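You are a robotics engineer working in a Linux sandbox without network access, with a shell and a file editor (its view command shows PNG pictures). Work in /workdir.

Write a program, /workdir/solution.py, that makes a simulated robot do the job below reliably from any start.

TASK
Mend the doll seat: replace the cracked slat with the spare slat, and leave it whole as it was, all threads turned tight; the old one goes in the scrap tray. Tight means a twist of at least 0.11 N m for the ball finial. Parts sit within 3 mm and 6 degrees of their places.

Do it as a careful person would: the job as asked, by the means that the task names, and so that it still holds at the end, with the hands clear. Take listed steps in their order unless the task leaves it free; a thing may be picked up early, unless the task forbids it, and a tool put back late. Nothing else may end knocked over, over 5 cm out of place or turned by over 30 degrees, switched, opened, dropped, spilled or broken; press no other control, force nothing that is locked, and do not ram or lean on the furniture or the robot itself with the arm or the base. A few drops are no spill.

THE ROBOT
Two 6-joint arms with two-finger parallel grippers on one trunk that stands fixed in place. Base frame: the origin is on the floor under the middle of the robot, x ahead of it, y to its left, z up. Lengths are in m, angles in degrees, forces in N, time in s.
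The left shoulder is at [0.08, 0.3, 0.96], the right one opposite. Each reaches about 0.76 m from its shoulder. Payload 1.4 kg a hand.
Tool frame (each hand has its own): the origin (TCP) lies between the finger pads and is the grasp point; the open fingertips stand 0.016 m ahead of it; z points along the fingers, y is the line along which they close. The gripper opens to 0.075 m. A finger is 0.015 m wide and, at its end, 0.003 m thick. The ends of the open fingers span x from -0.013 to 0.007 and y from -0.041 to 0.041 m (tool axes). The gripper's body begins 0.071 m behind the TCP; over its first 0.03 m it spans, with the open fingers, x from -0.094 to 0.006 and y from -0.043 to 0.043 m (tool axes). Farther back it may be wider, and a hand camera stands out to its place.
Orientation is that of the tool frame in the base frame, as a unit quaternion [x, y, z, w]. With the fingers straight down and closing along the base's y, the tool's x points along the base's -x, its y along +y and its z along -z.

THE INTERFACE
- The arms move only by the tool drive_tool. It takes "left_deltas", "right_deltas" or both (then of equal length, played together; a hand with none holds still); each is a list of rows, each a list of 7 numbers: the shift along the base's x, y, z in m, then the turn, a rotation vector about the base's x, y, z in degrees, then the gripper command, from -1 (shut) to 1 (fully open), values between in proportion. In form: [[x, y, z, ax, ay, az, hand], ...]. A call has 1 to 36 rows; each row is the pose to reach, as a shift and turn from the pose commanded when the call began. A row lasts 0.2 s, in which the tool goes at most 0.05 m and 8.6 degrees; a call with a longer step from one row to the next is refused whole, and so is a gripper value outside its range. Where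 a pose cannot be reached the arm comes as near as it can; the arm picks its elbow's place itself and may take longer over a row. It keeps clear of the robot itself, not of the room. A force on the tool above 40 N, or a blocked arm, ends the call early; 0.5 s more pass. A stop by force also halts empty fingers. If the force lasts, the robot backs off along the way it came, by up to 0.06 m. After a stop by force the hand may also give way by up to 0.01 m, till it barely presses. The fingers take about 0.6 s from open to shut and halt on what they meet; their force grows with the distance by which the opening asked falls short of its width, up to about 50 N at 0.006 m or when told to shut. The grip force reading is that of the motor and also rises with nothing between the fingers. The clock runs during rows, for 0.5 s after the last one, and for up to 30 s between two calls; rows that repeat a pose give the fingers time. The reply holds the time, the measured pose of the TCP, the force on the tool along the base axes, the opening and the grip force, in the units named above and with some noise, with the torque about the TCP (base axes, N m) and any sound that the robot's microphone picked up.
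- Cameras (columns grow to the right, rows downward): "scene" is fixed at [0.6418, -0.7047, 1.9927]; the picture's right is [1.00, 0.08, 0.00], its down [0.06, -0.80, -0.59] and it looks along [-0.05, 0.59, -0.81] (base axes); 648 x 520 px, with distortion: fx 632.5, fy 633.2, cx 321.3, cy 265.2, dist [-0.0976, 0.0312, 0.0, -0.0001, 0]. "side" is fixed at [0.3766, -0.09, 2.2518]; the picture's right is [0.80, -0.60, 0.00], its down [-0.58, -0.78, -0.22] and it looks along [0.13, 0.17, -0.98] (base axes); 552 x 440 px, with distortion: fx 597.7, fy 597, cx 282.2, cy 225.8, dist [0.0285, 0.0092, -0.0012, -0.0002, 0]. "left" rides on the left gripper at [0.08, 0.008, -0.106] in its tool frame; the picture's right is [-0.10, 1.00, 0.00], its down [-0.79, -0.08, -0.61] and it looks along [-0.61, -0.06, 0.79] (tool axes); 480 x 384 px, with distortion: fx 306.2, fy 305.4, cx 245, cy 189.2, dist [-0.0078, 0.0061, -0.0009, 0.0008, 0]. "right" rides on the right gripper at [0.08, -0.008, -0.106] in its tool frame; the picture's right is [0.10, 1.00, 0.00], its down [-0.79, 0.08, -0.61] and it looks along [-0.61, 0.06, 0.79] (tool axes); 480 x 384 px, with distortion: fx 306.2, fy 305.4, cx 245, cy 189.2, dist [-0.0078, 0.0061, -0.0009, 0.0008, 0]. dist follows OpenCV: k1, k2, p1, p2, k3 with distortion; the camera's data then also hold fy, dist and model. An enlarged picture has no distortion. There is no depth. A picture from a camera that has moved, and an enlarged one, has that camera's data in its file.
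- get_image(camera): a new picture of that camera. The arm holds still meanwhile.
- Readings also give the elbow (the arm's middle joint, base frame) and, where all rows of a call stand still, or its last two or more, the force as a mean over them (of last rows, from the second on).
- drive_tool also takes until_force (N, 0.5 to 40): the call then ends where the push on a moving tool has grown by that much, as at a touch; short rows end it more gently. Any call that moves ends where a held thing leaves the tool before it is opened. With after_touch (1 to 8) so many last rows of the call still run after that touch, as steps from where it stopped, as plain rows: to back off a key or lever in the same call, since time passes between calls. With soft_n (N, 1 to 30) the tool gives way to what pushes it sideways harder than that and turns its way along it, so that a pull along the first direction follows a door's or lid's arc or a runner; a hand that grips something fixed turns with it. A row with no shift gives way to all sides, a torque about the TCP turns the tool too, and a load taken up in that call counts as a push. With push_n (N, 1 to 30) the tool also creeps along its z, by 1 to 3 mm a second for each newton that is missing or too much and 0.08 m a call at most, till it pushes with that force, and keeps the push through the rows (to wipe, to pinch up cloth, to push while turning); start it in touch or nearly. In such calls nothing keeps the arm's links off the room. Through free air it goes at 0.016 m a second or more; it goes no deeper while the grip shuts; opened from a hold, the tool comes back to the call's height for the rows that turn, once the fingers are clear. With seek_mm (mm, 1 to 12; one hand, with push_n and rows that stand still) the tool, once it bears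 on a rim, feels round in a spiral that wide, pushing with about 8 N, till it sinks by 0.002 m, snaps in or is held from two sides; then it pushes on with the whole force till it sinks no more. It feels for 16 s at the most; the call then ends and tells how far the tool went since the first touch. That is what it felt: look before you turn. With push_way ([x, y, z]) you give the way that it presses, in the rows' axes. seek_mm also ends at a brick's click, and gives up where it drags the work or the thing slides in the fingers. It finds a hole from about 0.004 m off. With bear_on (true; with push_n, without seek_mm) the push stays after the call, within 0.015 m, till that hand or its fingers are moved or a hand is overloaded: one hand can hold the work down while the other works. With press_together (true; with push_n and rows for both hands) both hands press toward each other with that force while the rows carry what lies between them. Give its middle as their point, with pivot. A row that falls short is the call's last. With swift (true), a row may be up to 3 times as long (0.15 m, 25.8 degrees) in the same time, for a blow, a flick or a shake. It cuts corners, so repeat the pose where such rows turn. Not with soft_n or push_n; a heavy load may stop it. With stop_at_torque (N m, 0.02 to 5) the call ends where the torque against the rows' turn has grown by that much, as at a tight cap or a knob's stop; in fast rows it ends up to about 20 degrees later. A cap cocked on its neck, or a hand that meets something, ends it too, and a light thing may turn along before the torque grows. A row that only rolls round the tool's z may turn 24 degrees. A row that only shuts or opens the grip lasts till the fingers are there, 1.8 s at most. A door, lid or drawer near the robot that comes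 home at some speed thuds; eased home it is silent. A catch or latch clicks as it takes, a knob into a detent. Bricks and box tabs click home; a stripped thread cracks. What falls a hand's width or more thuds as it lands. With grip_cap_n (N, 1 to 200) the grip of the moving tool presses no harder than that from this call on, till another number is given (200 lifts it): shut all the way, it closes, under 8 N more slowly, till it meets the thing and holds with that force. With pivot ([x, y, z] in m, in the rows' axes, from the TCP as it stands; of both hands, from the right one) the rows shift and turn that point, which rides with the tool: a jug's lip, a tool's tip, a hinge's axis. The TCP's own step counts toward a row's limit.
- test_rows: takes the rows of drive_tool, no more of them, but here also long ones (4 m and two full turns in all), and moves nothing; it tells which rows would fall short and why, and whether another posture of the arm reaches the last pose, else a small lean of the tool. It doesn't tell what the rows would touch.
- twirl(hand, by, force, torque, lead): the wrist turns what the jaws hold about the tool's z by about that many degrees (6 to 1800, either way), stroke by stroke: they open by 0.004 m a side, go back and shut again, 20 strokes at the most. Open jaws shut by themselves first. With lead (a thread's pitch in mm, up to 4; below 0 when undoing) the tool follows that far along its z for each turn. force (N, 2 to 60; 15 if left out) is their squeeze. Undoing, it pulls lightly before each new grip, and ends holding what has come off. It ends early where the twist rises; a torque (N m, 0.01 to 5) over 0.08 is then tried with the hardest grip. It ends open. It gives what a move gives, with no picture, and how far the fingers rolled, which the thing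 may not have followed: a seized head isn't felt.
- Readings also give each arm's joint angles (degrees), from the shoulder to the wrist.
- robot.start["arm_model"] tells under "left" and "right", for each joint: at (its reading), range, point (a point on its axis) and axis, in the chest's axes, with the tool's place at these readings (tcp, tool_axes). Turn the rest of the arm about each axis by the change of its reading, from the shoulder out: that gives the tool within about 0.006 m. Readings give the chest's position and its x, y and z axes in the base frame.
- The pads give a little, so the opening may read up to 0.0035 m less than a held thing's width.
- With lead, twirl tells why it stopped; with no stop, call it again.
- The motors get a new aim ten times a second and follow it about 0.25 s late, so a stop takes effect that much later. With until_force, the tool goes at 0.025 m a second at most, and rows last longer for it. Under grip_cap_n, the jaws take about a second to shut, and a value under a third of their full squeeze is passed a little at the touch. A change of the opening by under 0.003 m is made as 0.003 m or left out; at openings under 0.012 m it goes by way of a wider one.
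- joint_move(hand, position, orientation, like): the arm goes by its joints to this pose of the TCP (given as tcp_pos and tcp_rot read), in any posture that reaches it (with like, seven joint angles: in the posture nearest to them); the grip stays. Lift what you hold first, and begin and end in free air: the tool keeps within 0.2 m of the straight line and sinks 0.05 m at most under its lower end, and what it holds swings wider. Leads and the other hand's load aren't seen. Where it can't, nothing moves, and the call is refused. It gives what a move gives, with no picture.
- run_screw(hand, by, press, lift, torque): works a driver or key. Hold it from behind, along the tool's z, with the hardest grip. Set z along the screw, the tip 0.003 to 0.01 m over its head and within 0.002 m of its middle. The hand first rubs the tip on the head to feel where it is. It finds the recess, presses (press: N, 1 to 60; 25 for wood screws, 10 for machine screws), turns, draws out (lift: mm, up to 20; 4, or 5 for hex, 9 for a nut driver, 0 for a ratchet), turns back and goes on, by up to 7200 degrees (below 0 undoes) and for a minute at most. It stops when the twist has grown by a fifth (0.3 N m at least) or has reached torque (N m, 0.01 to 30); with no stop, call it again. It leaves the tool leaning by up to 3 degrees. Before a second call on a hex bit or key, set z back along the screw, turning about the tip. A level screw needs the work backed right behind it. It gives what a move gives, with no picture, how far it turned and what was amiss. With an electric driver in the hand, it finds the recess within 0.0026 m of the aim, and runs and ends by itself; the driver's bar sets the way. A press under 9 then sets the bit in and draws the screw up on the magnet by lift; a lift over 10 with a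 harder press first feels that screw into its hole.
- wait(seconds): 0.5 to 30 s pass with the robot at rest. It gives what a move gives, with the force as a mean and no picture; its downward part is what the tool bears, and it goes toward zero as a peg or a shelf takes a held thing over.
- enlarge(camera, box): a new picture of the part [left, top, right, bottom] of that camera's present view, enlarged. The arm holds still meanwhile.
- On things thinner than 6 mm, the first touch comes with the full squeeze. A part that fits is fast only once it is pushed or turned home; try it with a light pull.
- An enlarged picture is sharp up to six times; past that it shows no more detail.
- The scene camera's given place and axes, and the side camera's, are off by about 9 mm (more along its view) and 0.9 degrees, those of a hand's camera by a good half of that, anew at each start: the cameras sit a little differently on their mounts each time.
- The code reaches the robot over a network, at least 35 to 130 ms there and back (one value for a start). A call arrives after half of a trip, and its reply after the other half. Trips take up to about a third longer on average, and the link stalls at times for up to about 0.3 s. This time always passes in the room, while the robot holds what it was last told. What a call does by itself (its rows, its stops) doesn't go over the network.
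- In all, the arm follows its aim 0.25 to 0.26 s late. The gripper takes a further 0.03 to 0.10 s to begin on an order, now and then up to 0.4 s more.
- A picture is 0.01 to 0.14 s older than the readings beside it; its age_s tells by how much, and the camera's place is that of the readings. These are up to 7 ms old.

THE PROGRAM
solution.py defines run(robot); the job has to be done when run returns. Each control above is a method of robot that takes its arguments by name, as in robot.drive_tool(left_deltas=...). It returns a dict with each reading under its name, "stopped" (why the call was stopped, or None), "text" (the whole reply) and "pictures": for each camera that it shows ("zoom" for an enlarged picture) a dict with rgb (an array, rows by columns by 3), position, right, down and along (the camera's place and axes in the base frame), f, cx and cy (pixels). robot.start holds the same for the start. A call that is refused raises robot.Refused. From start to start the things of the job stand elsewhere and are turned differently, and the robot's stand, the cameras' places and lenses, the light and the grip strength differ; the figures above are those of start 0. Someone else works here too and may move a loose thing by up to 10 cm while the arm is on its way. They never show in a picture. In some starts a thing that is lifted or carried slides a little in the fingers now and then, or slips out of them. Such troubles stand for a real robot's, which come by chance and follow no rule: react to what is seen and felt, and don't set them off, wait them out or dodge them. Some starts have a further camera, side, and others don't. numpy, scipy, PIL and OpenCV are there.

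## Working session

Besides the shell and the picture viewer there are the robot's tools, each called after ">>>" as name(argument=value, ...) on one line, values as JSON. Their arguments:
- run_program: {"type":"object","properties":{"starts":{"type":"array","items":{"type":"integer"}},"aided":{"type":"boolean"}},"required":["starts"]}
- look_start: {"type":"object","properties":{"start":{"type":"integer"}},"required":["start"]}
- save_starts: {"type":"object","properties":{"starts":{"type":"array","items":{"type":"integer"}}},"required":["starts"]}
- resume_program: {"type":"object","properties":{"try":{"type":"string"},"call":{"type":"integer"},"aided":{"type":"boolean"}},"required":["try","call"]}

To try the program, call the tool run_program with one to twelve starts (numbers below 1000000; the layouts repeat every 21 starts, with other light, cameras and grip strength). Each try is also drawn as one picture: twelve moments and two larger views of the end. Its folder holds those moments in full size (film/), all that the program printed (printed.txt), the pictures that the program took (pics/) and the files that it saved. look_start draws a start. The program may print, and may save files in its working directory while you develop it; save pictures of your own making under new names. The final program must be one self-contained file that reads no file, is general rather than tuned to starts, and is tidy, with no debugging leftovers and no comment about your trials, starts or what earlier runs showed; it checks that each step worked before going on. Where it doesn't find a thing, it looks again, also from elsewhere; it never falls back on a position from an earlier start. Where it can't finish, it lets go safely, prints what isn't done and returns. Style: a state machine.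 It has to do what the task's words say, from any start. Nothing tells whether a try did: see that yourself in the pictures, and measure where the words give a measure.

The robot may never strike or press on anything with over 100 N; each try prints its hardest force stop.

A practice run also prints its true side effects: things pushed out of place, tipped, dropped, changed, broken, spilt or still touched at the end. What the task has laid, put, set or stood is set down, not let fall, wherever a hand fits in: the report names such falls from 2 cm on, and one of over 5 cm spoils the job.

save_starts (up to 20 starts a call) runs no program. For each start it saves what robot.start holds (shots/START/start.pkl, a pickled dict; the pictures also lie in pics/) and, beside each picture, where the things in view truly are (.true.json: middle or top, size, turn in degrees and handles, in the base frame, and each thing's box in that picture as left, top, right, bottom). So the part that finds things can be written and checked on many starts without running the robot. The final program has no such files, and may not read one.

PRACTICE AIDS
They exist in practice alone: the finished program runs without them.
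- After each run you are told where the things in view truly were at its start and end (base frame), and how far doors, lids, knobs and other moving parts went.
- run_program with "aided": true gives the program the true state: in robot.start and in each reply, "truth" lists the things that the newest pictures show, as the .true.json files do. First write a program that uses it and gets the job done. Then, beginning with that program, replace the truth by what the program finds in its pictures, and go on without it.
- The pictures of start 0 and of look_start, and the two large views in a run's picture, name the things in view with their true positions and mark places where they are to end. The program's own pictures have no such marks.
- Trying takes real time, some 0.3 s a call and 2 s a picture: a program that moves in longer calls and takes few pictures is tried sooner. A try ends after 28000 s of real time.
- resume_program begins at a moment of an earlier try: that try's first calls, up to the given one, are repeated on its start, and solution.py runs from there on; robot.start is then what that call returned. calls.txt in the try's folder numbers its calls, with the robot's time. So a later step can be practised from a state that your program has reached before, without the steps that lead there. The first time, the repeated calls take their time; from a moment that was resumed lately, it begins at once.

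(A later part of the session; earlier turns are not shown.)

```bash
cd /workdir/dev; cat p1_geom.py p2_shapes.py dims.py
```

```text
from collections import Counter, namedtuple
from dataclasses import dataclass
from functools import partial
from itertools import islice, product

import cv2
import numpy as np
from scipy.ndimage import median_filter
from scipy.optimize import least_squares
from scipy.spatial import ConvexHull
from scipy.spatial.transform import Rotation

MM = 1e-3
DEG = np.pi / 180
TABLE = 0.72


# ---------------------------------------------------------------- poses (4 x 4 matrices)

def rotation(vector):
    angle = np.linalg.norm(vector)
    if angle < 1e-12:
        return np.eye(3)
    x, y, z = np.asarray(vector) / angle
    k = np.array([[0, -z, y], [z, 0, -x], [-y, x, 0]])
    return np.eye(3) + np.sin(angle) * k + (1 - np.cos(angle)) * k @ k


def rotation_vector(matrix):
    return Rotation.from_matrix(matrix).as_rotvec()


def pose(position=(0, 0, 0), matrix=None):
    result = np.eye(4)
    result[:3, 3] = position
    if matrix is not None:
        result[:3, :3] = matrix
    return result


def shift(x=0.0, y=0.0, z=0.0):
    return pose((x, y, z))


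def turn(x=0.0, y=0.0, z=0.0):
    """A pure turn by this rotation vector, in degrees."""
    return pose(matrix=rotation(np.array([x, y, z]) * DEG))


def raised(frame, height):
    return shift(z=height) @ frame


def inverse(frame):
    return pose(-frame[:3, 3] @ frame[:3, :3], frame[:3, :3].T)


def carry(frame, points):
    return np.asarray(points, float) @ frame[:3, :3].T + frame[:3, 3]


def gap(frame, goal):
    """Shift and turn (outer axes) that lead from frame to goal."""
    return np.r_[goal[:3, 3] - frame[:3, 3], rotation_vector(goal[:3, :3] @ frame[:3, :3].T)]


def moved(frame, step):
    return pose(frame[:3, 3] + step[:3], rotation(step[3:]) @ frame[:3, :3])


def heading(frame):
    return np.arctan2(frame[1, 0], frame[0, 0]) / DEG


def tilt(frame):
    return np.arccos(np.clip(frame[2, 2], -1, 1)) / DEG


def wrap(degrees, period=360):
    return (degrees + period / 2) % period - period / 2


def on_table(x, y, yaw=0.0):
    return shift(x, y, TABLE) @ turn(z=yaw)


def fingers_down(yaw=0.0, pitch=0.0):
    """Tool axes: fingers down, camera looking along yaw, fingers swung that way by pitch."""
    return turn(z=yaw) @ turn(y=180 - pitch)


def spread(x, y, z, about_x, about_y, about_z):
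    """Standard deviations of a pose, from mm and degrees."""
    return np.array([x * MM, y * MM, z * MM, about_x * DEG, about_y * DEG, about_z * DEG])


# ---------------------------------------------------------------- shapes (sizes in mm)

UNKNOWN, GREEN, WOOD, IVORY, STEEL, RED, HOLE, HAND = range(8)


class Solid:
    """A convex piece of one material."""

    def __init__(self, points, material):
        self.material = material
        points = np.asarray(points, float) * MM
        hull = ConvexHull(points)
        self.points = points[hull.vertices]
        first = np.unique(hull.equations.round(6), axis=0, return_index=True)[1]
        self.planes = hull.equations[first]
        self.centre = (points.min(0) + points.max(0)) / 2
        self.radius = np.linalg.norm(points - self.centre, axis=1).max()
        normal = hull.equations[:, :3]
        edges = []
        for face, others in enumerate(hull.neighbors):
            for corner, other in enumerate(others):
                if other > face and normal[face] @ normal[other] < 0.99999:
                    ends = np.delete(hull.simplices[face], corner)
                    edges.append([points[ends[0]], points[ends[1]], normal[face], normal[other]])
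        self.edges = np.array(edges)
        along = [np.linspace(a, b, int(np.linalg.norm(b - a) / 0.008) + 2)[1:-1] for a, b in self.edges[:, :2]]
        self.rim = np.concatenate([self.points] + along)

    def distance(self, points):
        """At least how far outside each point lies; below zero inside."""
        return (points @ self.planes[:, :3].T + self.planes[:, 3]).max(-1)

    def hit(self, origin, rays):
        """Distance along each unit ray (inf where it misses) and the normal there."""
        reach = np.full(len(rays), np.inf)
        normals = np.zeros((len(rays), 3))
        to_centre = self.centre - origin
        near = np.nonzero(to_centre @ to_centre - (rays @ to_centre) ** 2 < self.radius ** 2)[0]
        if len(near):
            slope = rays[near] @ self.planes[:, :3].T
            slope[np.abs(slope) < 1e-12] = 1e-12
            cross = -(self.planes[:, :3] @ origin + self.planes[:, 3]) / slope
            entries = np.where(slope < 0, cross, -np.inf)
            entry = entries.max(1)
            inside = (entry > 0) & (entry < np.where(slope > 0, cross, np.inf).min(1))
            reach[near[inside]] = entry[inside]
            normals[near[inside]] = self.planes[entries.argmax(1)[inside], :3]
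        return reach, normals


def block(xs, ys, zs, material, bevel=0.0):
    """A box; bevel is cut off all its edges."""
    points = []
    for full in range(3):
        ranges = [sorted(ends) for ends in (xs, ys, zs)]
        ranges = [(a, b) if i == full else (a + bevel, b - bevel) for i, (a, b) in enumerate(ranges)]
        points += [(x, y, z) for x in ranges[0] for y in ranges[1] for z in ranges[2]]
    return Solid(np.unique(points, axis=0), material)


def plate(outline, half_thickness, material):
    """A convex outline in x and z, drawn out along y."""
    return Solid([(x, y, z) for x, z in outline for y in (-half_thickness, half_thickness)], material)


def turned(profile, material, x=0.0, y=0.0, sides=24):
    """A convex profile of (radius, z) spun about the upright through x, y."""
    angles = np.arange(sides) * 2 * np.pi / sides
    grow = 2 / (1 + np.cos(np.pi / sides))
    return Solid([(x + grow * r * np.cos(a), y + grow * r * np.sin(a), z) for r, z in profile for a in angles],
                 material)

#DIMS

def seat_frame():
    """The seat without its loose parts. Origin: on the table between the posts; y points to the back."""
    solids = [block((-82, 82), (-131, 13), (52, 64), WOOD, 1.0)]
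    for side in (-1, 1):
        solids += [block((side * 66, side * 80), (-10.9, 10.9), (62, 166), GREEN),
                   block((side * 58.1, side * 80), (-10.9, 10.9), (0, 54), GREEN),
                   turned([(3, 165), (3, 189)], STEEL, x=side * 72, sides=12)]
        solids += [block((side * 58.1, side * 66), (lip * 4.6, lip * 10.9), (62, 166), GREEN) for lip in (-1, 1)]
    return solids


def top_rail():
    bar = [(i * x, k * y, z) for i, k, z in product((-1, 1), (-1, 1), (0, 14)) for x, y in ((84, 9), (82, 11))]
    crest = plate([(41.5 * x, 33 - 19 * x * x) for x in np.linspace(-1, 1, 13)], 4, GREEN)
    return [Solid(bar, GREEN), crest] + [turned([(3.6, 13.9), (3.6, 14.03)], HOLE, x=x) for x in (-72, 72)]


def back_slat():
    tabs = [block((side * 57.7, side * 65.5), (-4, 4), (0, 34), GREEN) for side in (-1, 1)]
    cuts = np.linspace(-1, 1, 7)
    return tabs + [plate([(57.7 * x, z) for x in ends for z in (8.7, 29.5 - 5.1 * x * x)], 4, GREEN)
                   for ends in zip(cuts, cuts[1:])]


def ball_finial():
    ball = [(11.95 * np.sin(a), 19.1 - 11.95 * np.cos(a)) for a in np.linspace(0.3, np.pi - 0.1, 12)]
    return [turned(profile, IVORY) for profile in (ball, [(7.9, 0), (7.9, 4.4), (6, 5.9)], [(6, 4.4), (6, 10)])]


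def slat_stand():
    ridges = [block((-72, 72), (slot + side * 4.6, slot + side * 12.5), (8, 21), WOOD)
              for slot in (-90, -30, 30, 90) for side in (-1, 1)]
    return [block((-110, 110), (-140, 140), (0, 9), WOOD)] + ridges


def scrap_tray():
    solids = [block((-100, 100), (-75, 75), (0, 4), RED)]
    for side in (-1, 1):
        solids += [block((side * 97, side * 100), (-75, 75), (0, 35), RED),
                   block((-100, 100), (side * 72, side * 75), (0, 35), RED)]
    return solids


def finger(side):
    """One finger in tool axes, with its pad at y = 0."""
    sections = [(16.5, -6, 3.5), (-8, -25, 8), (-36, -49, 15.5), (-48, -68, 19), (-55, -95, 21), (-72, -95, 25)]
    rings = [[(x, side * y, z) for x in (back, 7) for y in (-0.3, thickness)] for z, back, thickness in sections]
    return [Solid(lower + upper, HAND) for lower, upper in zip(rings, rings[1:])]


FRAME, STAND, TRAY = seat_frame(), slat_stand(), scrap_tray()
FINGERS = {side: finger(side) for side in (-1, 1)}
PALM = [block((-94, 9), (-45, 45), (-110, -64), HAND)]
WRIST = [block((9, 70), (-20, 20), (-130, -112), HAND), block((70, 106), (-27, 27), (-136, -97), HAND),
         turned([(32, -110), (32, -135)], HAND, x=-44, sides=8), turned([(62, -135), (62, -215)], HAND, x=-44, sides=8)]
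FOREARM = [turned([(85, -130), (85, -215)], HAND, x=-44, sides=12)]
UNDER_SEAT = [block((-80, 80), (-129, 11), (0, 58), WOOD)]
TRUNK = [block((-100, 140), (-450, 450), (840, 920), HAND)]
```

```bash
cd /workdir/dev; cat p3_vision.py
```

```text
# ---------------------------------------------------------------- pictures and pose fitting

class Body:
    """A frame, with or without a shape, whose pose in its parent is known up to sigma."""

    def __init__(self, local, shape=(), parent=None, sigma=None):
        self.shape = shape
        self.place(local, parent, sigma)

    def place(self, local, parent=None, sigma=None):
        self.local, self.expected, self.parent, self.sigma = local, local, parent, sigma

    @property
    def world(self):
        return self.local if self.parent is None else self.parent.world @ self.local

    def lineage(self):
        return [self] + (self.parent.lineage() if self.parent else [])


def clearance(movers, obstacles, least=0.04):
    """The narrowest gap between two sets of bodies, if it is under least."""
    for mover in movers:
        for obstacle in obstacles:
            there = inverse(obstacle.world) @ mover.world
            back = inverse(there)
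            for one in mover.shape:
                centre = carry(there, one.centre)
                for other in obstacle.shape:
                    if other.distance(centre) < one.radius + least:
                        least = min(least, other.distance(carry(there, one.rim)).min(),
                                    one.distance(carry(back, other.rim)).min())
    return least


def ramp(values, low, high):
    return np.clip((values - low) / (high - low), 0, 1)


def chroma(rgb):
    logs = np.log(rgb + 8)
    return np.stack([logs[..., 1] - logs[..., 0], logs[..., 1] - logs[..., 2]], -1)


class View:
    """One picture without its distortion, its material maps and the camera that took it."""

    def __init__(self, picture, camera, neutral=None, screens=()):
        self.camera, self.screens = camera, list(screens)
        self.focal = np.array([picture["f"], picture.get("fy", picture["f"])])
        self.middle = np.array([picture["cx"], picture["cy"]]) - 0.5
        self.rgb = np.asarray(picture["rgb"], np.float32)
        self.size = np.array(self.rgb.shape[1::-1])
        if "dist" in picture:
            matrix = np.diag([*self.focal, 1.0])
            matrix[:2, 2] = self.middle
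            maps = cv2.initUndistortRectifyMap(matrix, np.array(picture["dist"], float), None, matrix,
                                               tuple(self.size), cv2.CV_32FC1)
            self.rgb = cv2.remap(self.rgb, *maps, cv2.INTER_CUBIC, borderMode=cv2.BORDER_REPLICATE).clip(0, 255)
        smooth = cv2.GaussianBlur(self.rgb, (0, 0), 0.9)
        colour = chroma(smooth)
        self.neutral = self.table_colour(smooth, colour) if neutral is None else neutral
        cool, yellow = np.moveaxis(colour - self.neutral, -1, 0)
        green, lit = cool + 0.55 * yellow, ramp(smooth[..., 1], 10, 20)
        self.maps = {GREEN: ramp(green, 0.10, 0.15) * ramp(yellow, 0.04, 0.11) * ramp(smooth[..., 0], 245, 230) * lit,
                     RED: ramp(green, -0.2, -0.32) * lit}
        plain = 1 - np.maximum(self.maps[GREEN], self.maps[RED])
        self.maps[WOOD] = plain * ramp(yellow, 0.07, 0.13) * ramp(green, -0.13, -0.07) * lit
        self.maps[IVORY] = plain * np.maximum(ramp(yellow, 0.33, 0.26), ramp(green, 0.05, 0.02)) * lit
        self.maps[STEEL], self.maps[HOLE] = plain, np.ones_like(plain)

    @staticmethod
    def table_colour(rgb, colour):
        """The commonest chroma among the fairly bright, greyish pixels."""
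        grey = (rgb.max(2) < 245) & (rgb[..., 1] > 0.6 * np.percentile(rgb[..., 1], 70))
        grey &= (np.abs(colour[..., 0] + 0.07) < 0.13) & (np.abs(colour[..., 1] - 0.08) < 0.16)
        if grey.sum() < 100:
            return np.array([-0.07, 0.08])
        samples = colour[grey][::5]
        mode = np.median(samples, 0)
        for _ in range(5):
            weights = np.exp(-((samples - mode) ** 2).sum(1) / (2 * 0.025 ** 2)) + 1e-9
            mode = weights @ samples / weights.sum()
        return mode

    def project(self, points):
        local = carry(inverse(self.camera.world), points)
        return local[..., :2] / np.maximum(local[..., 2:], 1e-3) * self.focal + self.middle

    def rays(self, pixels):
        local = np.c_[(np.atleast_2d(pixels) - self.middle) / self.focal, np.ones(len(np.atleast_2d(pixels)))]
        return local / np.linalg.norm(local, axis=1, keepdims=True) @ self.camera.world[:3, :3].T

    def contains(self, pixels, border=0):
        return ((pixels >= border) & (pixels <= self.size - 1 - border)).all(-1)

    def shows(self, point):
        return bool(self.contains(self.project(point)))

    def box(self, point, zoom):
        """The part of the picture round this point that is to be enlarged."""
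        half = self.size / 2 / zoom
        middle = np.clip(self.project(point), half, self.size - half)
        return [*(middle - half), *(middle + half)]

    def cast(self, bodies, pixels):
        """Distance, material and normal of what these pixels should show."""
        rays = self.rays(pixels)
        reach, material, normal = np.full(len(rays), np.inf), np.zeros(len(rays), int), np.zeros((len(rays), 3))
        for body in list(bodies) + self.screens:
            frame = body.world
            origin, local = carry(inverse(frame), self.camera.world[:3, 3]), rays @ frame[:3, :3]
            for solid in body.shape:
                distance, face = solid.hit(origin, local)
                nearer = distance < reach
                reach[nearer], material[nearer] = distance[nearer], solid.material
                normal[nearer] = face[nearer] @ frame[:3, :3].T
        return reach, material, normal


def read_image(image, pixels):
    return cv2.remap(image, pixels.astype(np.float32), None, cv2.INTER_LINEAR, borderMode=cv2.BORDER_REPLICATE)


class Outline:
    """Points on those edges of one body that a view should show, and where it does show them."""

    SPACING = 5.0
    STEP = 0.5

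    def __init__(self, view, body, bodies, creases):
        self.view, self.body = view, body
        frame, eye = body.world, view.camera.world[:3, 3]
        edges = np.concatenate([solid.edges for solid in body.shape])
        sight = carry(inverse(frame), eye) - edges[:, 0]
        facing = np.einsum("ij,ikj->ik", sight, edges[:, 2:]) > 0
        sharp = np.einsum("ij,ij->i", edges[:, 2], edges[:, 3]) < 0.6
        depth = carry(inverse(view.camera.world) @ frame, edges[:, :2])[..., 2]
        edges = edges[((facing.sum(1) == 1) | (facing.all(1) & sharp)) & (depth.min(1) > 0.02)]
        ends = view.project(carry(frame, edges[:, :2]))
        lengths = np.linalg.norm(ends[:, 1] - ends[:, 0], axis=1) + 1e-9
        walked = np.cumsum(lengths)
        marks = np.arange(self.SPACING / 2, lengths.sum(), self.SPACING)
        index = np.searchsorted(walked, marks)
        part = 1 - (walked[index] - marks) / lengths[index]
        points = edges[index, 0] + part[:, None] * (edges[index, 1] - edges[index, 0])
        pixels = view.project(carry(frame, points))
        keep = view.contains(pixels, 4)
        index, points, pixels = index[keep], points[keep], pixels[keep]
        self.count = 0
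        if not len(points):
            return
        along = (ends[index, 1] - ends[index, 0]) / lengths[index, None]
        across = along[:, ::-1] * [-1, 1]
        sides = np.concatenate([pixels + k * across for k in (-0.2, 0.2, -2.0, 2.0, -4.0, 4.0)])
        reach, material, normal = view.cast(bodies, sides)
        reach, material, normal = reach.reshape(6, -1), material.reshape(6, -1), normal.reshape(6, -1, 3)
        distance = np.linalg.norm(carry(frame, points) - eye, axis=1)
        keep = (np.abs(reach[:2].min(0) - distance) < 1.5 * MM + 2 * distance / view.focal[0])
        keep &= (material != HAND).all(0) & (material[2] == material[0]) & (material[3] == material[1])
        border = material[0] != material[1]
        bend = np.einsum("ij,ij->i", normal[2], normal[3]) < 0.8
        even = np.einsum("kij,kij->ki", normal[:2], normal[2:4]).min(0) > 0.9
        keep &= border | (creases & bend & even)
        self.points, self.pixels, self.across = points[keep], pixels[keep], across[keep]
        self.materials, self.border, self.count = material[:2, keep], border[keep], int(keep.sum())

    def search(self, reach):
        """Score every place within reach pixels across each edge point."""
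        view, pad = self.view, int(2 / self.STEP)
        places = np.arange(-np.ceil(reach) - 2, np.ceil(reach) + 2 + self.STEP / 2, self.STEP)
        line = self.pixels[:, None] + places[:, None] * self.across[:, None]
        along = (self.across[:, ::-1] * [-1, 1])[:, None]

        def profile(image):
            return sum(read_image(image, line + k * along) for k in (-1.6, 0, 1.6)) / 3

        rgb = profile(view.rgb)
        change = (rgb[:, pad + 1:1 - pad] - rgb[:, pad - 1:-1 - pad]) + 0.5 * (
            rgb[:, pad + 2:2 - pad] - rgb[:, pad - 2:-2 - pad])
        level = (rgb[:, :-2 * pad] + rgb[:, 2 * pad:]).mean(2) / 2 + 15
        grey = change.mean(2, keepdims=True)
        contrast = np.sqrt(grey[..., 0] ** 2 + 2 * ((change - grey) ** 2).mean(2))
        left, right = contrast[:, :-2], contrast[:, 2:]
        centre = contrast[:, 1:-1]
        peak = (centre >= left) & (centre > right)
        nudge = np.where(peak, (left - right) / (2 * np.minimum(left + right - 2 * centre, -1e-6)), 0)
        self.places = places[pad + 1:-pad - 1] + nudge * self.STEP
        strength = centre / level[:, 1:-1]
        fit = np.ones_like(strength)
        maps = {material: profile(view.maps[material]) for material in set(self.materials.ravel()) - {UNKNOWN}}
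        for side, part in enumerate((slice(1, -2 * pad - 1), slice(2 * pad + 1, -1))):
            mine, other = self.materials[side], self.materials[1 - side]
            for material, shown in maps.items():
                fit[mine == material] *= 0.04 + 0.96 * shown[mine == material][:, part]
                if material in (GREEN, WOOD, RED):
                    rows = (mine == UNKNOWN) & (other == material)
                    fit[rows] *= 1 - 0.96 * shown[rows][:, part]
        self.scores = peak * fit * strength ** 2 / (strength ** 2 + 0.1 ** 2) * view.contains(line[:, pad + 1:-pad - 1], 1)

    def pull(self, blur):
        """How far each point is from the edge it most likely belongs to, and how sure that is."""
        now = ((self.view.project(carry(self.body.world, self.points)) - self.pixels) * self.across).sum(1)
        misses = self.places - now[:, None]
        weights = self.scores * np.exp(-0.5 * (misses / blur) ** 2)
        total = weights.sum(1)
        return (weights * misses).sum(1) / (total + 1e-9), total / (total + 0.15)

    def slopes(self, free):
        """Change of each point's place across its edge with each free pose."""
        camera = self.view.camera.world
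        world = carry(self.body.world, self.points)
        local = carry(inverse(camera), world)
        scaled = self.across * self.view.focal / local[:, 2:]
        push = np.c_[scaled, -(scaled * local[:, :2]).sum(1) / local[:, 2]] @ camera[:3, :3].T
        result = np.zeros((self.count, 6 * len(free)))
        for sign, chain in ((1, self.body.lineage()), (-1, self.view.camera.lineage())):
            for body in chain:
                if body in free:
                    frame, at = body.world, 6 * free.index(body)
                    result[:, at:at + 3] += sign * push @ frame[:3, :3]
                    result[:, at + 3:at + 6] += sign * np.cross(world - frame[:3, 3], push) @ frame[:3, :3]
        return result


class Fit:
    """Moves every body and camera that has a sigma until the modelled edges lie on the pictured ones."""

    def __init__(self, views, bodies, blur=8.0):
        self.views, self.bodies = views, bodies
        chains = [b for start in list(bodies) + [v.camera for v in views] for b in start.lineage()]
        self.free = [b for b in dict.fromkeys(chains) if b.sigma is not None]
        while blur > 1.0:
            self.round(blur)
            blur *= 0.55
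        self.round(0.8)

    def round(self, blur):
        outlines = [Outline(view, body, self.bodies, blur < 1.7) for view in self.views for body in self.bodies]
        self.outlines = [outline for outline in outlines if outline.count]
        for outline in self.outlines:
            outline.search(2.5 * blur + 1)
        for share in (1.0, 0.85, 0.7, 0.7):
            self.step(blur * share)

    def step(self, blur):
        trust = np.concatenate([body.sigma ** -2.0 for body in self.free])
        drift = np.concatenate([gap(np.eye(4), inverse(body.expected) @ body.local) for body in self.free])
        matrix, vector = np.diag(trust), -trust * drift
        for outline in self.outlines:
            miss, sure = outline.pull(blur)
            slopes = outline.slopes(self.free)
            weights = sure * np.where(outline.border, 1.0, 0.5) / (0.5 + blur) ** 2
            matrix += slopes.T @ (slopes * weights[:, None])
            vector += slopes.T @ (weights * miss)
        self.covariance = np.linalg.inv(matrix)
        for body, change in zip(self.free, (self.covariance @ vector).reshape(-1, 6)):
            body.local = body.local @ moved(np.eye(4), change)

    def support(self, *bodies):
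        """How many of these bodies' expected border points lie on an edge, and how many are expected."""
        found = [outline.pull(1.0)[1][outline.border] > 0.5 for outline in self.outlines if outline.body in bodies]
        found = np.concatenate(found) if found else np.zeros(0)
        return int(found.sum()), len(found)

    def score(self, bodies=None):
        """Edge points found, less those missed; creases count half."""
        return sum(((outline.pull(1.0)[1] - 0.4) * np.where(outline.border, 1.0, 0.5)).sum()
                   for outline in self.outlines if bodies is None or outline.body in bodies)


CELL = 0.008
AREA = np.stack(np.meshgrid(np.arange(-0.05, 1.05, CELL), np.arange(-0.6, 0.95, CELL), indexing="ij"), -1)


def marks(root, bodies):
    """Points spread through the coloured solids of a group, in its root's frame, by material and height."""
    found = {}
    for body in bodies:
        for solid in body.shape:
            if solid.material in (GREEN, WOOD, RED):
                ranges = zip(solid.points.min(0), solid.points.max(0))
                axes = [np.linspace(a, b, 2 * int((b - a) / 0.018 + 1) + 1)[1::2] for a, b in ranges]
                points = np.stack(np.meshgrid(*axes), -1).reshape(-1, 3)
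                frame = pose(root.world[:3, 3] * [0, 0, 1], root.world[:3, :3]) @ inverse(root.world) @ body.world
                for point in carry(frame, points[solid.distance(points) < 2 * MM]):
                    found.setdefault((solid.material, round(point[2] / 0.015) * 0.015), []).append(point[:2])
    return found


def guesses(view, root, bodies, others, count):
    """The likeliest poses of a group that keeps its height and its way up, judged by its colours alone."""
    pixels = np.stack(np.meshgrid(*[np.arange(0, size, 4) for size in view.size]), -1)
    known = view.cast(others, pixels.reshape(-1, 2))[1].reshape(pixels.shape[:2])
    coloured = np.maximum(view.maps[GREEN], view.maps[WOOD])
    pad, (rows, columns) = 24, AREA.shape[:2]
    turns = np.arange(0, 360, 10)
    scores = np.zeros((len(turns), rows, columns), np.float32)
    for (material, height), points in marks(root, bodies).items():
        hidden = cv2.dilate(np.isin(known, (material, HAND)).astype(np.float32), np.ones((3, 3)))
        hidden = cv2.resize(hidden, tuple(view.size))
        image = (1.6 * view.maps[material] + 0.4 * coloured * (material != RED) - 1) * (1 - hidden)
        at = view.project(np.dstack([AREA, np.full((rows, columns), height)]))
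        layer = np.pad(read_image(cv2.blur(image, (5, 5)), at) * view.contains(at), pad)
        for score, angle in zip(scores, turns):
            for i, j in np.round(np.array(points) @ turn(z=angle)[:2, :2].T / CELL).astype(int) + pad:
                score += layer[i:i + rows, j:j + columns]
    found = []
    for _ in range(count):
        k, i, j = np.unravel_index(scores.argmax(), scores.shape)
        frame = shift(*AREA[i, j], root.world[2, 3]) @ turn(z=turns[k]) @ pose(matrix=root.world[:3, :3])
        found.append((float(scores[k, i, j]), frame))
        scores[np.arange(k - 2, k + 3) % len(turns), max(i - 4, 0):i + 5, max(j - 4, 0):j + 5] = -np.inf
    return found


def ball_guesses(view, others, radius, height, count):
    """The likeliest places of a pale ball with its middle at this height, judged by its round outline."""
    pixels = np.stack(np.meshgrid(*[np.arange(6, size - 6, 2) for size in view.size]), -1)
    rays, eye = view.rays(pixels.reshape(-1, 2)).reshape(*pixels.shape[:2], 3), view.camera.world[:3, 3]
    middles = eye + rays * (height - eye[2]) / np.minimum(rays[..., 2:], -0.3)
    across = np.cross(rays, view.camera.world[:3, 1])
    across /= np.linalg.norm(across, axis=2, keepdims=True)
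    image, steps, pale = np.log(cv2.GaussianBlur(view.rgb, (0, 0), 0.8) + 10), [], []
    for angle in np.arange(16) * np.pi / 8:
        out = radius * (np.cos(angle) * across + np.sin(angle) * np.cross(rays, across))
        inner, outer = view.project(middles + 0.8 * out), view.project(middles + 1.2 * out)
        steps.append(np.linalg.norm(read_image(image, inner) - read_image(image, outer), axis=2))
        pale.append(read_image(view.maps[IVORY], inner))
    known = view.cast(others, pixels[::2, ::2].reshape(-1, 2))[1].reshape(pixels[::2, ::2].shape[:2])
    hidden = cv2.dilate(np.isin(known, (IVORY, HAND)).astype(np.float32), np.ones((3, 3)))
    scores = np.percentile(steps, 25, axis=0) * np.mean(pale, axis=0) * (1 - cv2.resize(hidden, pixels.shape[1::-1]))
    found = []
    for _ in range(count):
        row, column = np.unravel_index(scores.argmax(), scores.shape)
        found.append((float(scores[row, column]), middles[row, column]))
        scores[np.linalg.norm(middles - middles[row, column], axis=2) < 2 * radius] = -1
    return found


def blemish(view, slat):
    """How strongly a line across the slat's face stands out."""
    side = np.sign(carry(inverse(slat.world), view.camera.world[:3, 3])[1])
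    x, z = np.meshgrid(np.arange(-0.05, 0.05, 0.0005), np.arange(0.011, 0.023, 0.0005))
    points = carry(slat.world, np.dstack([x, np.full_like(x, side * 0.004), z]))
    face = np.log(read_image(cv2.GaussianBlur(view.rgb, (0, 0), 1.2), view.project(points)) + 10)
    unevenness = np.linalg.norm(face - median_filter(face, (1, 25, 1)), axis=2)
    return float(np.median(unevenness.max(1)))
```

```bash
cd /workdir/dev; cat p4_arm.py
```

```text
# ---------------------------------------------------------------- the arms

JOINTS = [0, 1, 3, 4, 5, 6]
STIFFNESS = np.array([80.0, 80.0, 80.0, 10.0, 10.0, 10.0])
PLAY = np.array([0.2, 0.03, 0.08, 0.0, 0.13, 0.06]) * DEG
USUAL_LAG = np.array([[0.4, 1.25, 0.85, 1.15, 1.05, 1.0], [-0.35, -1.65, -1.3, -1.2, -1.0, -1.05]]) * DEG
FULL_OPENING = 0.075
FINGERTIP = np.array([0.0062, 0.0015, 0.0155])


class Trouble(Exception):
    """A step did not work out."""


class Chain:
    """An arm's kinematics, from the model that the robot gives."""

    def __init__(self, start, side):
        model, chest = start["arm_model"][side], np.array(start["chest position"])
        self.zero = np.radians(model["at"])[JOINTS]
        self.limits = np.radians(model["range"])[JOINTS]
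        self.points = np.array(model["point"])[JOINTS] + chest
        axes = np.array(model["axis"])[JOINTS]
        self.axes = axes / np.linalg.norm(axes, axis=1, keepdims=True)
        self.tip = pose(np.array(model["tcp"]) + chest,
                        Rotation.from_matrix(np.array(model["tool_axes"]).T).as_matrix())

    def forward(self, angles):
        """The tool's pose and its Jacobian."""
        frame, axes, points = np.eye(4), [], []
        for axis, point, angle in zip(self.axes, self.points, angles - self.zero):
            axes.append(frame[:3, :3] @ axis)
            points.append(carry(frame, point))
            spin = rotation(axis * angle)
            frame = frame @ pose(point - spin @ point, spin)
        frame = frame @ self.tip
        return frame, np.vstack([np.cross(axes, frame[:3, 3] - np.array(points)).T, np.transpose(axes)])

    def solve(self, goal, seed=None):
        """Joint angles for a tool pose, or None."""
        if seed is None:
            seed = self.zero.copy()
            out = goal[:3, 3] - self.points[0]
            swing = np.arctan2(out[1], out[0])
            seed[0] = swing * self.axes[0, 2]
            seed[5] = wrap(heading(goal) + 180 - swing / DEG) * DEG * np.sign(self.axes[5, 2])
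        angles = seed.copy()
        for _ in range(30):
            frame, jacobian = self.forward(angles)
            miss = gap(frame, goal)
            if np.linalg.norm(miss) < 1e-6:
                return angles
            step = np.linalg.solve(jacobian.T @ jacobian + 1e-6 * np.eye(6), jacobian.T @ miss)
            angles = angles + step * min(1, 0.4 / np.abs(step).max())
        return None

    def room(self, angles):
        """Degrees left to the nearest joint limit."""
        if angles is None:
            return -90.0
        return np.minimum(angles - self.limits[:, 0], self.limits[:, 1] - angles).min() / DEG


class Link:
    """The robot and its latest readings."""

    def __init__(self, robot):
        self.robot, self.readings = robot, robot.start

    def call(self, name, **arguments):
        try:
            reply = getattr(self.robot, name)(**arguments)
        except self.robot.Refused as refusal:
            raise Trouble(f"{name} was refused: {refusal}") from refusal
        if "left_tcp_pos" in reply:
            self.readings = reply
        return reply

    def picture(self, camera, box=None):
        if box is None:
            return self.robot.get_image(camera=camera)["pictures"][camera]
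        return self.robot.enlarge(camera=camera, box=[int(round(v)) for v in box])["pictures"]["zoom"]


class Arm:
    """Moves one hand by its true pose: allows for the joints' friction and for what its camera saw of their error."""

    def __init__(self, link, side):
        self.link, self.side = link, side
        self.chain = Chain(link.robot.start, side)
        self.error, self.offset, self.slack = np.zeros(6), np.zeros(3), np.zeros(6)
        tie = np.block([[np.eye(6), np.zeros((6, 3))], [-self.chain.forward(self.chain.zero)[1][:3], np.eye(3)]])
        self.likely_errors = tie * np.r_[np.array([1, 1, 1.5, 3, 2.5, 2.5]) * DEG, np.full(3, 6 * MM)]
        self.doubt = self.likely_errors @ self.likely_errors.T
        self.seen_at = self.motors()
        self.lag = USUAL_LAG.copy()
        self.aim = self.motors()
        self.grip = 1.0
        picture = link.robot.start["pictures"][side]
        self.mount = inverse(self.chain.forward(self.aim)[0]) @ camera_pose(picture)
        self.neutral, self.calibrated = None, False
        self.body = Body(self.tool)
        self.kick = np.full((2, 6), 1.3)

    def reading(self, name):
        return self.link.readings[f"{self.side}_{name}"]

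    @property
    def opening(self):
        return self.reading("opening")

    def motors(self):
        """The motors' angles, refined by the finer reading of the tool's pose."""
        angles = np.radians(self.reading("joint angles"))[JOINTS]
        frame, jacobian = self.chain.forward(angles)
        read = pose(self.reading("tcp_pos"), Rotation.from_quat(self.reading("tcp_rot")).as_matrix())
        trust = np.repeat([1 / 1e-4, 1 / 6e-4], 3)
        system = np.vstack([jacobian * trust[:, None], np.eye(6) / 5e-4])
        return angles + np.linalg.lstsq(system, np.r_[gap(frame, read) * trust, np.zeros(6)], rcond=None)[0]

    def joints(self):
        return self.motors() + self.slack

    def forward(self, angles):
        """The tool's true pose and its Jacobian."""
        frame, jacobian = self.chain.forward(angles + self.error)
        return shift(*self.offset) @ frame, jacobian

    @property
    def tool(self):
        return self.forward(self.joints())[0]

    def jacobian(self, point):
        """How each joint shifts and turns a thing at this point that goes with the hand."""
        frame, jacobian = self.forward(self.joints())
        jacobian[:3] += np.cross(jacobian[3:].T, point - frame[:3, 3]).T
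        return jacobian

    def believe(self, tool, angles):
        """Take this as the tool's true pose at these angles, and share the surprise out among the arm's errors."""
        travel = min(1.0, np.abs(angles - self.seen_at).max() / (30 * DEG)) + 0.02
        self.doubt += travel * np.diag(np.r_[np.full(6, 0.25 * DEG), np.full(3, 2.5 * MM)] ** 2)
        self.seen_at = angles
        for _ in range(3):
            frame, jacobian = self.forward(angles)
            effect = np.c_[jacobian, np.eye(6, 3)]
            gain = self.doubt @ effect.T @ np.linalg.inv(effect @ self.doubt @ effect.T + 1e-9 * np.eye(6))
            change = gain @ gap(frame, tool)
            self.error, self.offset = self.error + change[:6], self.offset + change[6:]
        self.doubt -= gain @ effect @ self.doubt

    def uncertainty(self):
        """How far off the tool may be before a look."""
        return spread(4, 4, 4, 1, 1, 1) + np.repeat([0, np.sqrt(np.trace(self.doubt[3:6, 3:6]) / 3)], 3)

    def angles_for(self, tool, seed=None):
        angles = self.chain.solve(shift(*-self.offset) @ tool, None if seed is None else seed + self.error)
        return None if angles is None else angles - self.error

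    def room(self, tool):
        return self.chain.room(self.angles_for(tool))

    def at_ease(self, tool):
        """Whether the arm reaches this pose well inside its limits and with its elbow bent."""
        angles = self.angles_for(tool)
        return self.chain.room(angles) > 5 and angles[2] > 50 * DEG

    def send(self, aims, **options):
        """Play a list of motor aims, split into rows and calls that the robot accepts."""
        aims = [np.clip(aim, self.chain.limits[:, 0] + 0.2 * DEG, self.chain.limits[:, 1] - 0.2 * DEG) for aim in aims]
        rows, last = [], self.aim
        for aim in aims:
            step = gap(self.chain.forward(last)[0], self.chain.forward(aim)[0])
            count = int(max(np.linalg.norm(step[:3]) / 0.04, np.linalg.norm(step[3:]) / (7.8 * DEG))) + 1
            rows += [last + (aim - last) * (i + 1) / count for i in range(count)]
            last = aim
        while rows:
            batch, rows = rows[:36], rows[36:]
            begin = self.chain.forward(self.aim)[0]
            steps = [gap(begin, self.chain.forward(aim)[0]) for aim in batch]
            deltas = [[*map(float, step[:3]), *map(float, step[3:] / DEG), float(self.grip)] for step in steps]
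            reply = self.link.call("drive_tool", **{f"{self.side}_deltas": deltas}, **options)
            self.aim = batch[-1]
            stopped = reply["stopped"] or next((reply[key] for key in reply if "out of reach" in key), None)
            if stopped:
                self.anchor()
                return stopped
        return None

    def anchor(self):
        """Make the commanded pose a known one again."""
        self.aim = self.motors()
        frame = self.chain.forward(self.aim)[0]
        try:
            self.link.call("joint_move", hand=self.side, position=frame[:3, 3].tolist(),
                           orientation=Rotation.from_matrix(frame[:3, :3]).as_quat().tolist(),
                           like=list(self.reading("joint angles")))
        except Trouble as trouble:
            print(trouble)

    def follow(self, path, rest=1, **options):
        """Take the motors through these angles, each aimed ahead by its friction."""
        last, ahead = self.joints(), self.aim - self.joints()
        way, run, aims = np.zeros(6), np.zeros(6), []
        mark = last.copy()
        for index, angles in enumerate(path):
            coming = path[min(index + 2, len(path) - 1)] - mark
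            now = np.where(np.abs(coming) > 0.12 * DEG, np.sign(coming), way)
            run = np.where(now == way, run, 0) + np.abs(angles - last)
            way = now
            mark = np.where(way * (angles - mark) > 0, angles, mark)
            ahead = np.where(way > 0, self.lag[0] + PLAY, np.where(way < 0, self.lag[1] - PLAY, ahead))
            if not aims and np.abs(last + ahead - self.aim).max() > 0.5 * DEG:
                aims.append(0.2 * self.aim + 0.8 * (last + ahead))
            aims.append(np.where(way == 0, self.aim, angles + ahead))
            last = angles
        stopped = self.send(aims + aims[-1:] * rest, **options)
        self.slack = np.where(way == 0, self.slack, -way * PLAY)
        if not stopped:
            seen = self.aim - self.motors()
            for row, sign in enumerate((1, -1)):
                usable = (way == sign) & (run > 0.6 * DEG) & (np.abs(seen / USUAL_LAG[row] - 1) < 0.7)
                self.lag[row, usable] += 0.35 * (seen - self.lag[row])[usable]
        return stopped

    def bear(self, path, press, ease):
        """Go on from the first of these angles through the others while pressing down; ease takes the press off again."""
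        middle, half = self.lag.mean(0), (self.lag[0] - self.lag[1]) / 2
        aims = []
        for angles, motion in zip(path, np.gradient(path, axis=0)):
            load = -press * self.chain.forward(angles)[1][2] / STIFFNESS
            way = np.clip(motion / (0.05 * DEG) + np.clip(load / half, -1, 1), -1, 1)
            aims.append(angles + middle + way * half + load)
        stopped = self.send(aims + aims[-1:] + [path[-1] + middle] * ease)
        if stopped:
            raise Trouble(f"the {self.side} arm was stopped: {stopped}")

    def plan(self, goals, speed, angles=None, turn_speed=38.0):
        """Motor angles, one set for each row, along straight lines through these tool poses."""
        angles, path = self.joints() if angles is None else angles, []
        frame = self.forward(angles)[0]
        for goal in goals:
            step = gap(frame, goal)
            seconds = max(np.linalg.norm(step[:3]) / speed, np.linalg.norm(step[3:]) / DEG / turn_speed)
            count = max(1, int(np.ceil(seconds / 0.2)))
            parts = list(np.arange(1, count + 1) / count)
            if count > 2 and goal is goals[-1]:
                parts.insert(-1, 1 - 0.3 / count)
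            for part in parts:
                angles = self.angles_for(moved(frame, step * part), angles)
                if self.chain.room(angles) < -1.0:
                    raise Trouble(f"the {self.side} arm cannot reach {moved(frame, step * part)[:3, 3].round(3)}")
                path.append(angles)
            frame = goal
        return path

    def go(self, path, **options):
        stopped = self.follow(path, **options)
        if stopped:
            raise Trouble(f"the {self.side} arm was stopped: {stopped}")

    def move(self, *goals, speed=0.1, **options):
        self.go(self.plan(goals, speed), **options)

    def nudge(self, change):
        """Step the motors by a fraction of their friction's width, with pulses of one row."""
        goal, middle, half = self.motors() + change, self.lag.mean(0), (self.lag[0] - self.lag[1]) / 2
        for _ in range(6):
            before = self.motors()
            left = np.where(change != 0, goal - before, 0)
            active = np.abs(left) > 0.035 * DEG
            if not active.any():
                break
            which = (left[active] < 0).astype(int), np.nonzero(active)[0]
            pulse = np.zeros(6)
            pulse[active] = (np.sign(left) * half)[active] * (self.kick[which] + 1.6 * np.sqrt(np.abs(left[active]) / DEG))
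            self.send([np.where(active, before, goal) + middle + pulse, goal + middle])
            share = (self.motors() - before)[active] / left[active]
            self.kick[which] = np.clip(self.kick[which] + 0.2 * np.clip(0.8 - share, -1.5, 1), 0.5, 2.4)

    def sink(self, depth, push=np.zeros(6)):
        """Lower the tool by the shoulder alone, so that no other joint breaks loose but those that push it aside."""
        angles, half = self.motors(), (self.lag[0] - self.lag[1]) / 2
        change = -depth / self.chain.forward(angles)[1][2, 1]
        parts = np.array([0, 0] * bool(push.any()) + [0, 0.35, 0.7, 1, 1])
        aims = np.tile(angles + self.lag.mean(0) + push + half * np.clip(push / (0.2 * DEG), -1, 1), (len(parts), 1))
        aims[:, 1] = angles[1] + self.lag[int(change < 0), 1] + change * parts
        self.send(aims)

    def touch_down(self, steps=6):
        """Lower the hand till it, or what it holds, rests on something."""
        for _ in range(steps):
            height = self.tool[2, 3]
            self.sink(7 * MM)
            note("sink", round((height - self.tool[2, 3]) * 1e3, 1))  # dev
            if height - self.tool[2, 3] < 3.5 * MM:
                return self.relax()
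        raise Trouble(f"the {self.side} hand finds nothing to rest on")

    def relax(self):
        """Stop pressing on whatever the hand bears against."""
        self.send([self.motors() + self.lag.mean(0)] * 2)

    def permits(self, tools):
        """Whether the robot would let the hand go through these poses, with room for the joints' lag."""
        begin = self.chain.forward(self.aim)[0]
        solved = [self.angles_for(tool) for tool in tools]
        if min(map(self.chain.room, solved)) < 2:
            return False
        steps = [gap(begin, shift(-0.005, 0, -0.008) @ self.chain.forward(angles)[0]) for angles in solved]
        deltas = [[*map(float, step[:3]), *map(float, step[3:] / DEG), float(self.grip)] for step in steps]
        return "fall short" not in self.link.call("test_rows", **{f"{self.side}_deltas": deltas})["text"]

    def set_opening(self, width, **options):
        self.grip = float(np.clip(2 * width / FULL_OPENING - 1, -1, 1))
        self.send([self.aim] * 2, **options)

    def close(self, force):
        self.grip = -1.0
        self.send([self.aim] * 3, grip_cap_n=float(force))
        return self.opening

    def shoot(self, box=None):
        return Shot(self, self.joints(), self.opening, self.link.picture(self.side, box))

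    def calibrate(self, shots):
        """Find where the camera sits on the hand from the two open fingertips, if both show clearly."""
        views = [shot.view(Body(np.eye(4))) for shot in shots]
        brightest = np.max([view.rgb for view in views], axis=(0, 3))
        half, rays = np.mean([shot.opening for shot in shots]) / 2 + FINGERTIP[1], []
        for side in (-1, 1):
            tip = find_tip(brightest, views[0].project([FINGERTIP[0], side * half, FINGERTIP[2]]))
            if tip is None:
                return
            rays.append(views[0].rays(tip)[0])
        reach = np.linalg.lstsq(np.c_[-rays[0], rays[1]], [0, 2 * half, 0], rcond=None)[0]
        place = FINGERTIP * [1, 0, 1] - (reach[0] * rays[0] + reach[1] * rays[1]) / 2
        if np.linalg.norm(place - self.mount[:3, 3]) < 0.02:
            self.mount[:3, 3], self.neutral = place, np.median([view.neutral for view in views], axis=0)
            self.calibrated = True


class Shot(namedtuple("Shot", "arm angles opening picture")):
    """A picture from a hand's camera and how the arm stood."""

    def tool(self):
        return Body(self.arm.forward(self.angles)[0], sigma=self.arm.uncertainty())

    def view(self, tool):
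        """The picture, hung on a body that stands for the tool."""
        screens = hand_pieces(tool, self.opening) + [Body(np.eye(4), TRUNK)]
        return View(self.picture, Body(self.arm.mount, parent=tool), self.arm.neutral, screens)


def hand_pieces(tool, opening):
    fingers = [Body(shift(y=side * opening / 2), FINGERS[side], tool) for side in (-1, 1)]
    return fingers + [Body(np.eye(4), PALM, tool)]


def hand_bodies(frame, opening):
    """A whole hand with its tool at this pose; the first body stands for the tool."""
    tool = Body(frame, WRIST)
    return [tool, *hand_pieces(tool, opening)]


def camera_pose(picture):
    axes = np.c_[picture["right"], picture["down"], picture["along"]]
    return pose(picture["position"], Rotation.from_matrix(axes).as_matrix())


def find_tip(brightness, near, reach=36):
    """The top of the dark finger that enters a window of the picture from below."""
    u, v = np.round(near).astype(int) - reach
    window = cv2.resize(brightness[v:v + 2 * reach, u:u + 2 * reach], None, fx=4, fy=4, interpolation=cv2.INTER_CUBIC)
    dark, bright = np.percentile(window[-20:], 8), np.median(window[:60])
    labels = cv2.connectedComponents((window < (dark + bright) / 2).astype(np.uint8))[1]
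    counts = np.bincount(labels[-1])[1:]
    if bright < 1.5 * dark or not counts.any():
        return None
    rows, columns = np.nonzero(labels == counts.argmax() + 1)
    top = rows.min()
    if top < 8:
        return None
    return np.array([(columns[rows < top + 5].mean() + 0.5) / 4 - 0.5 + u, top / 4 - 0.5 + v])
```

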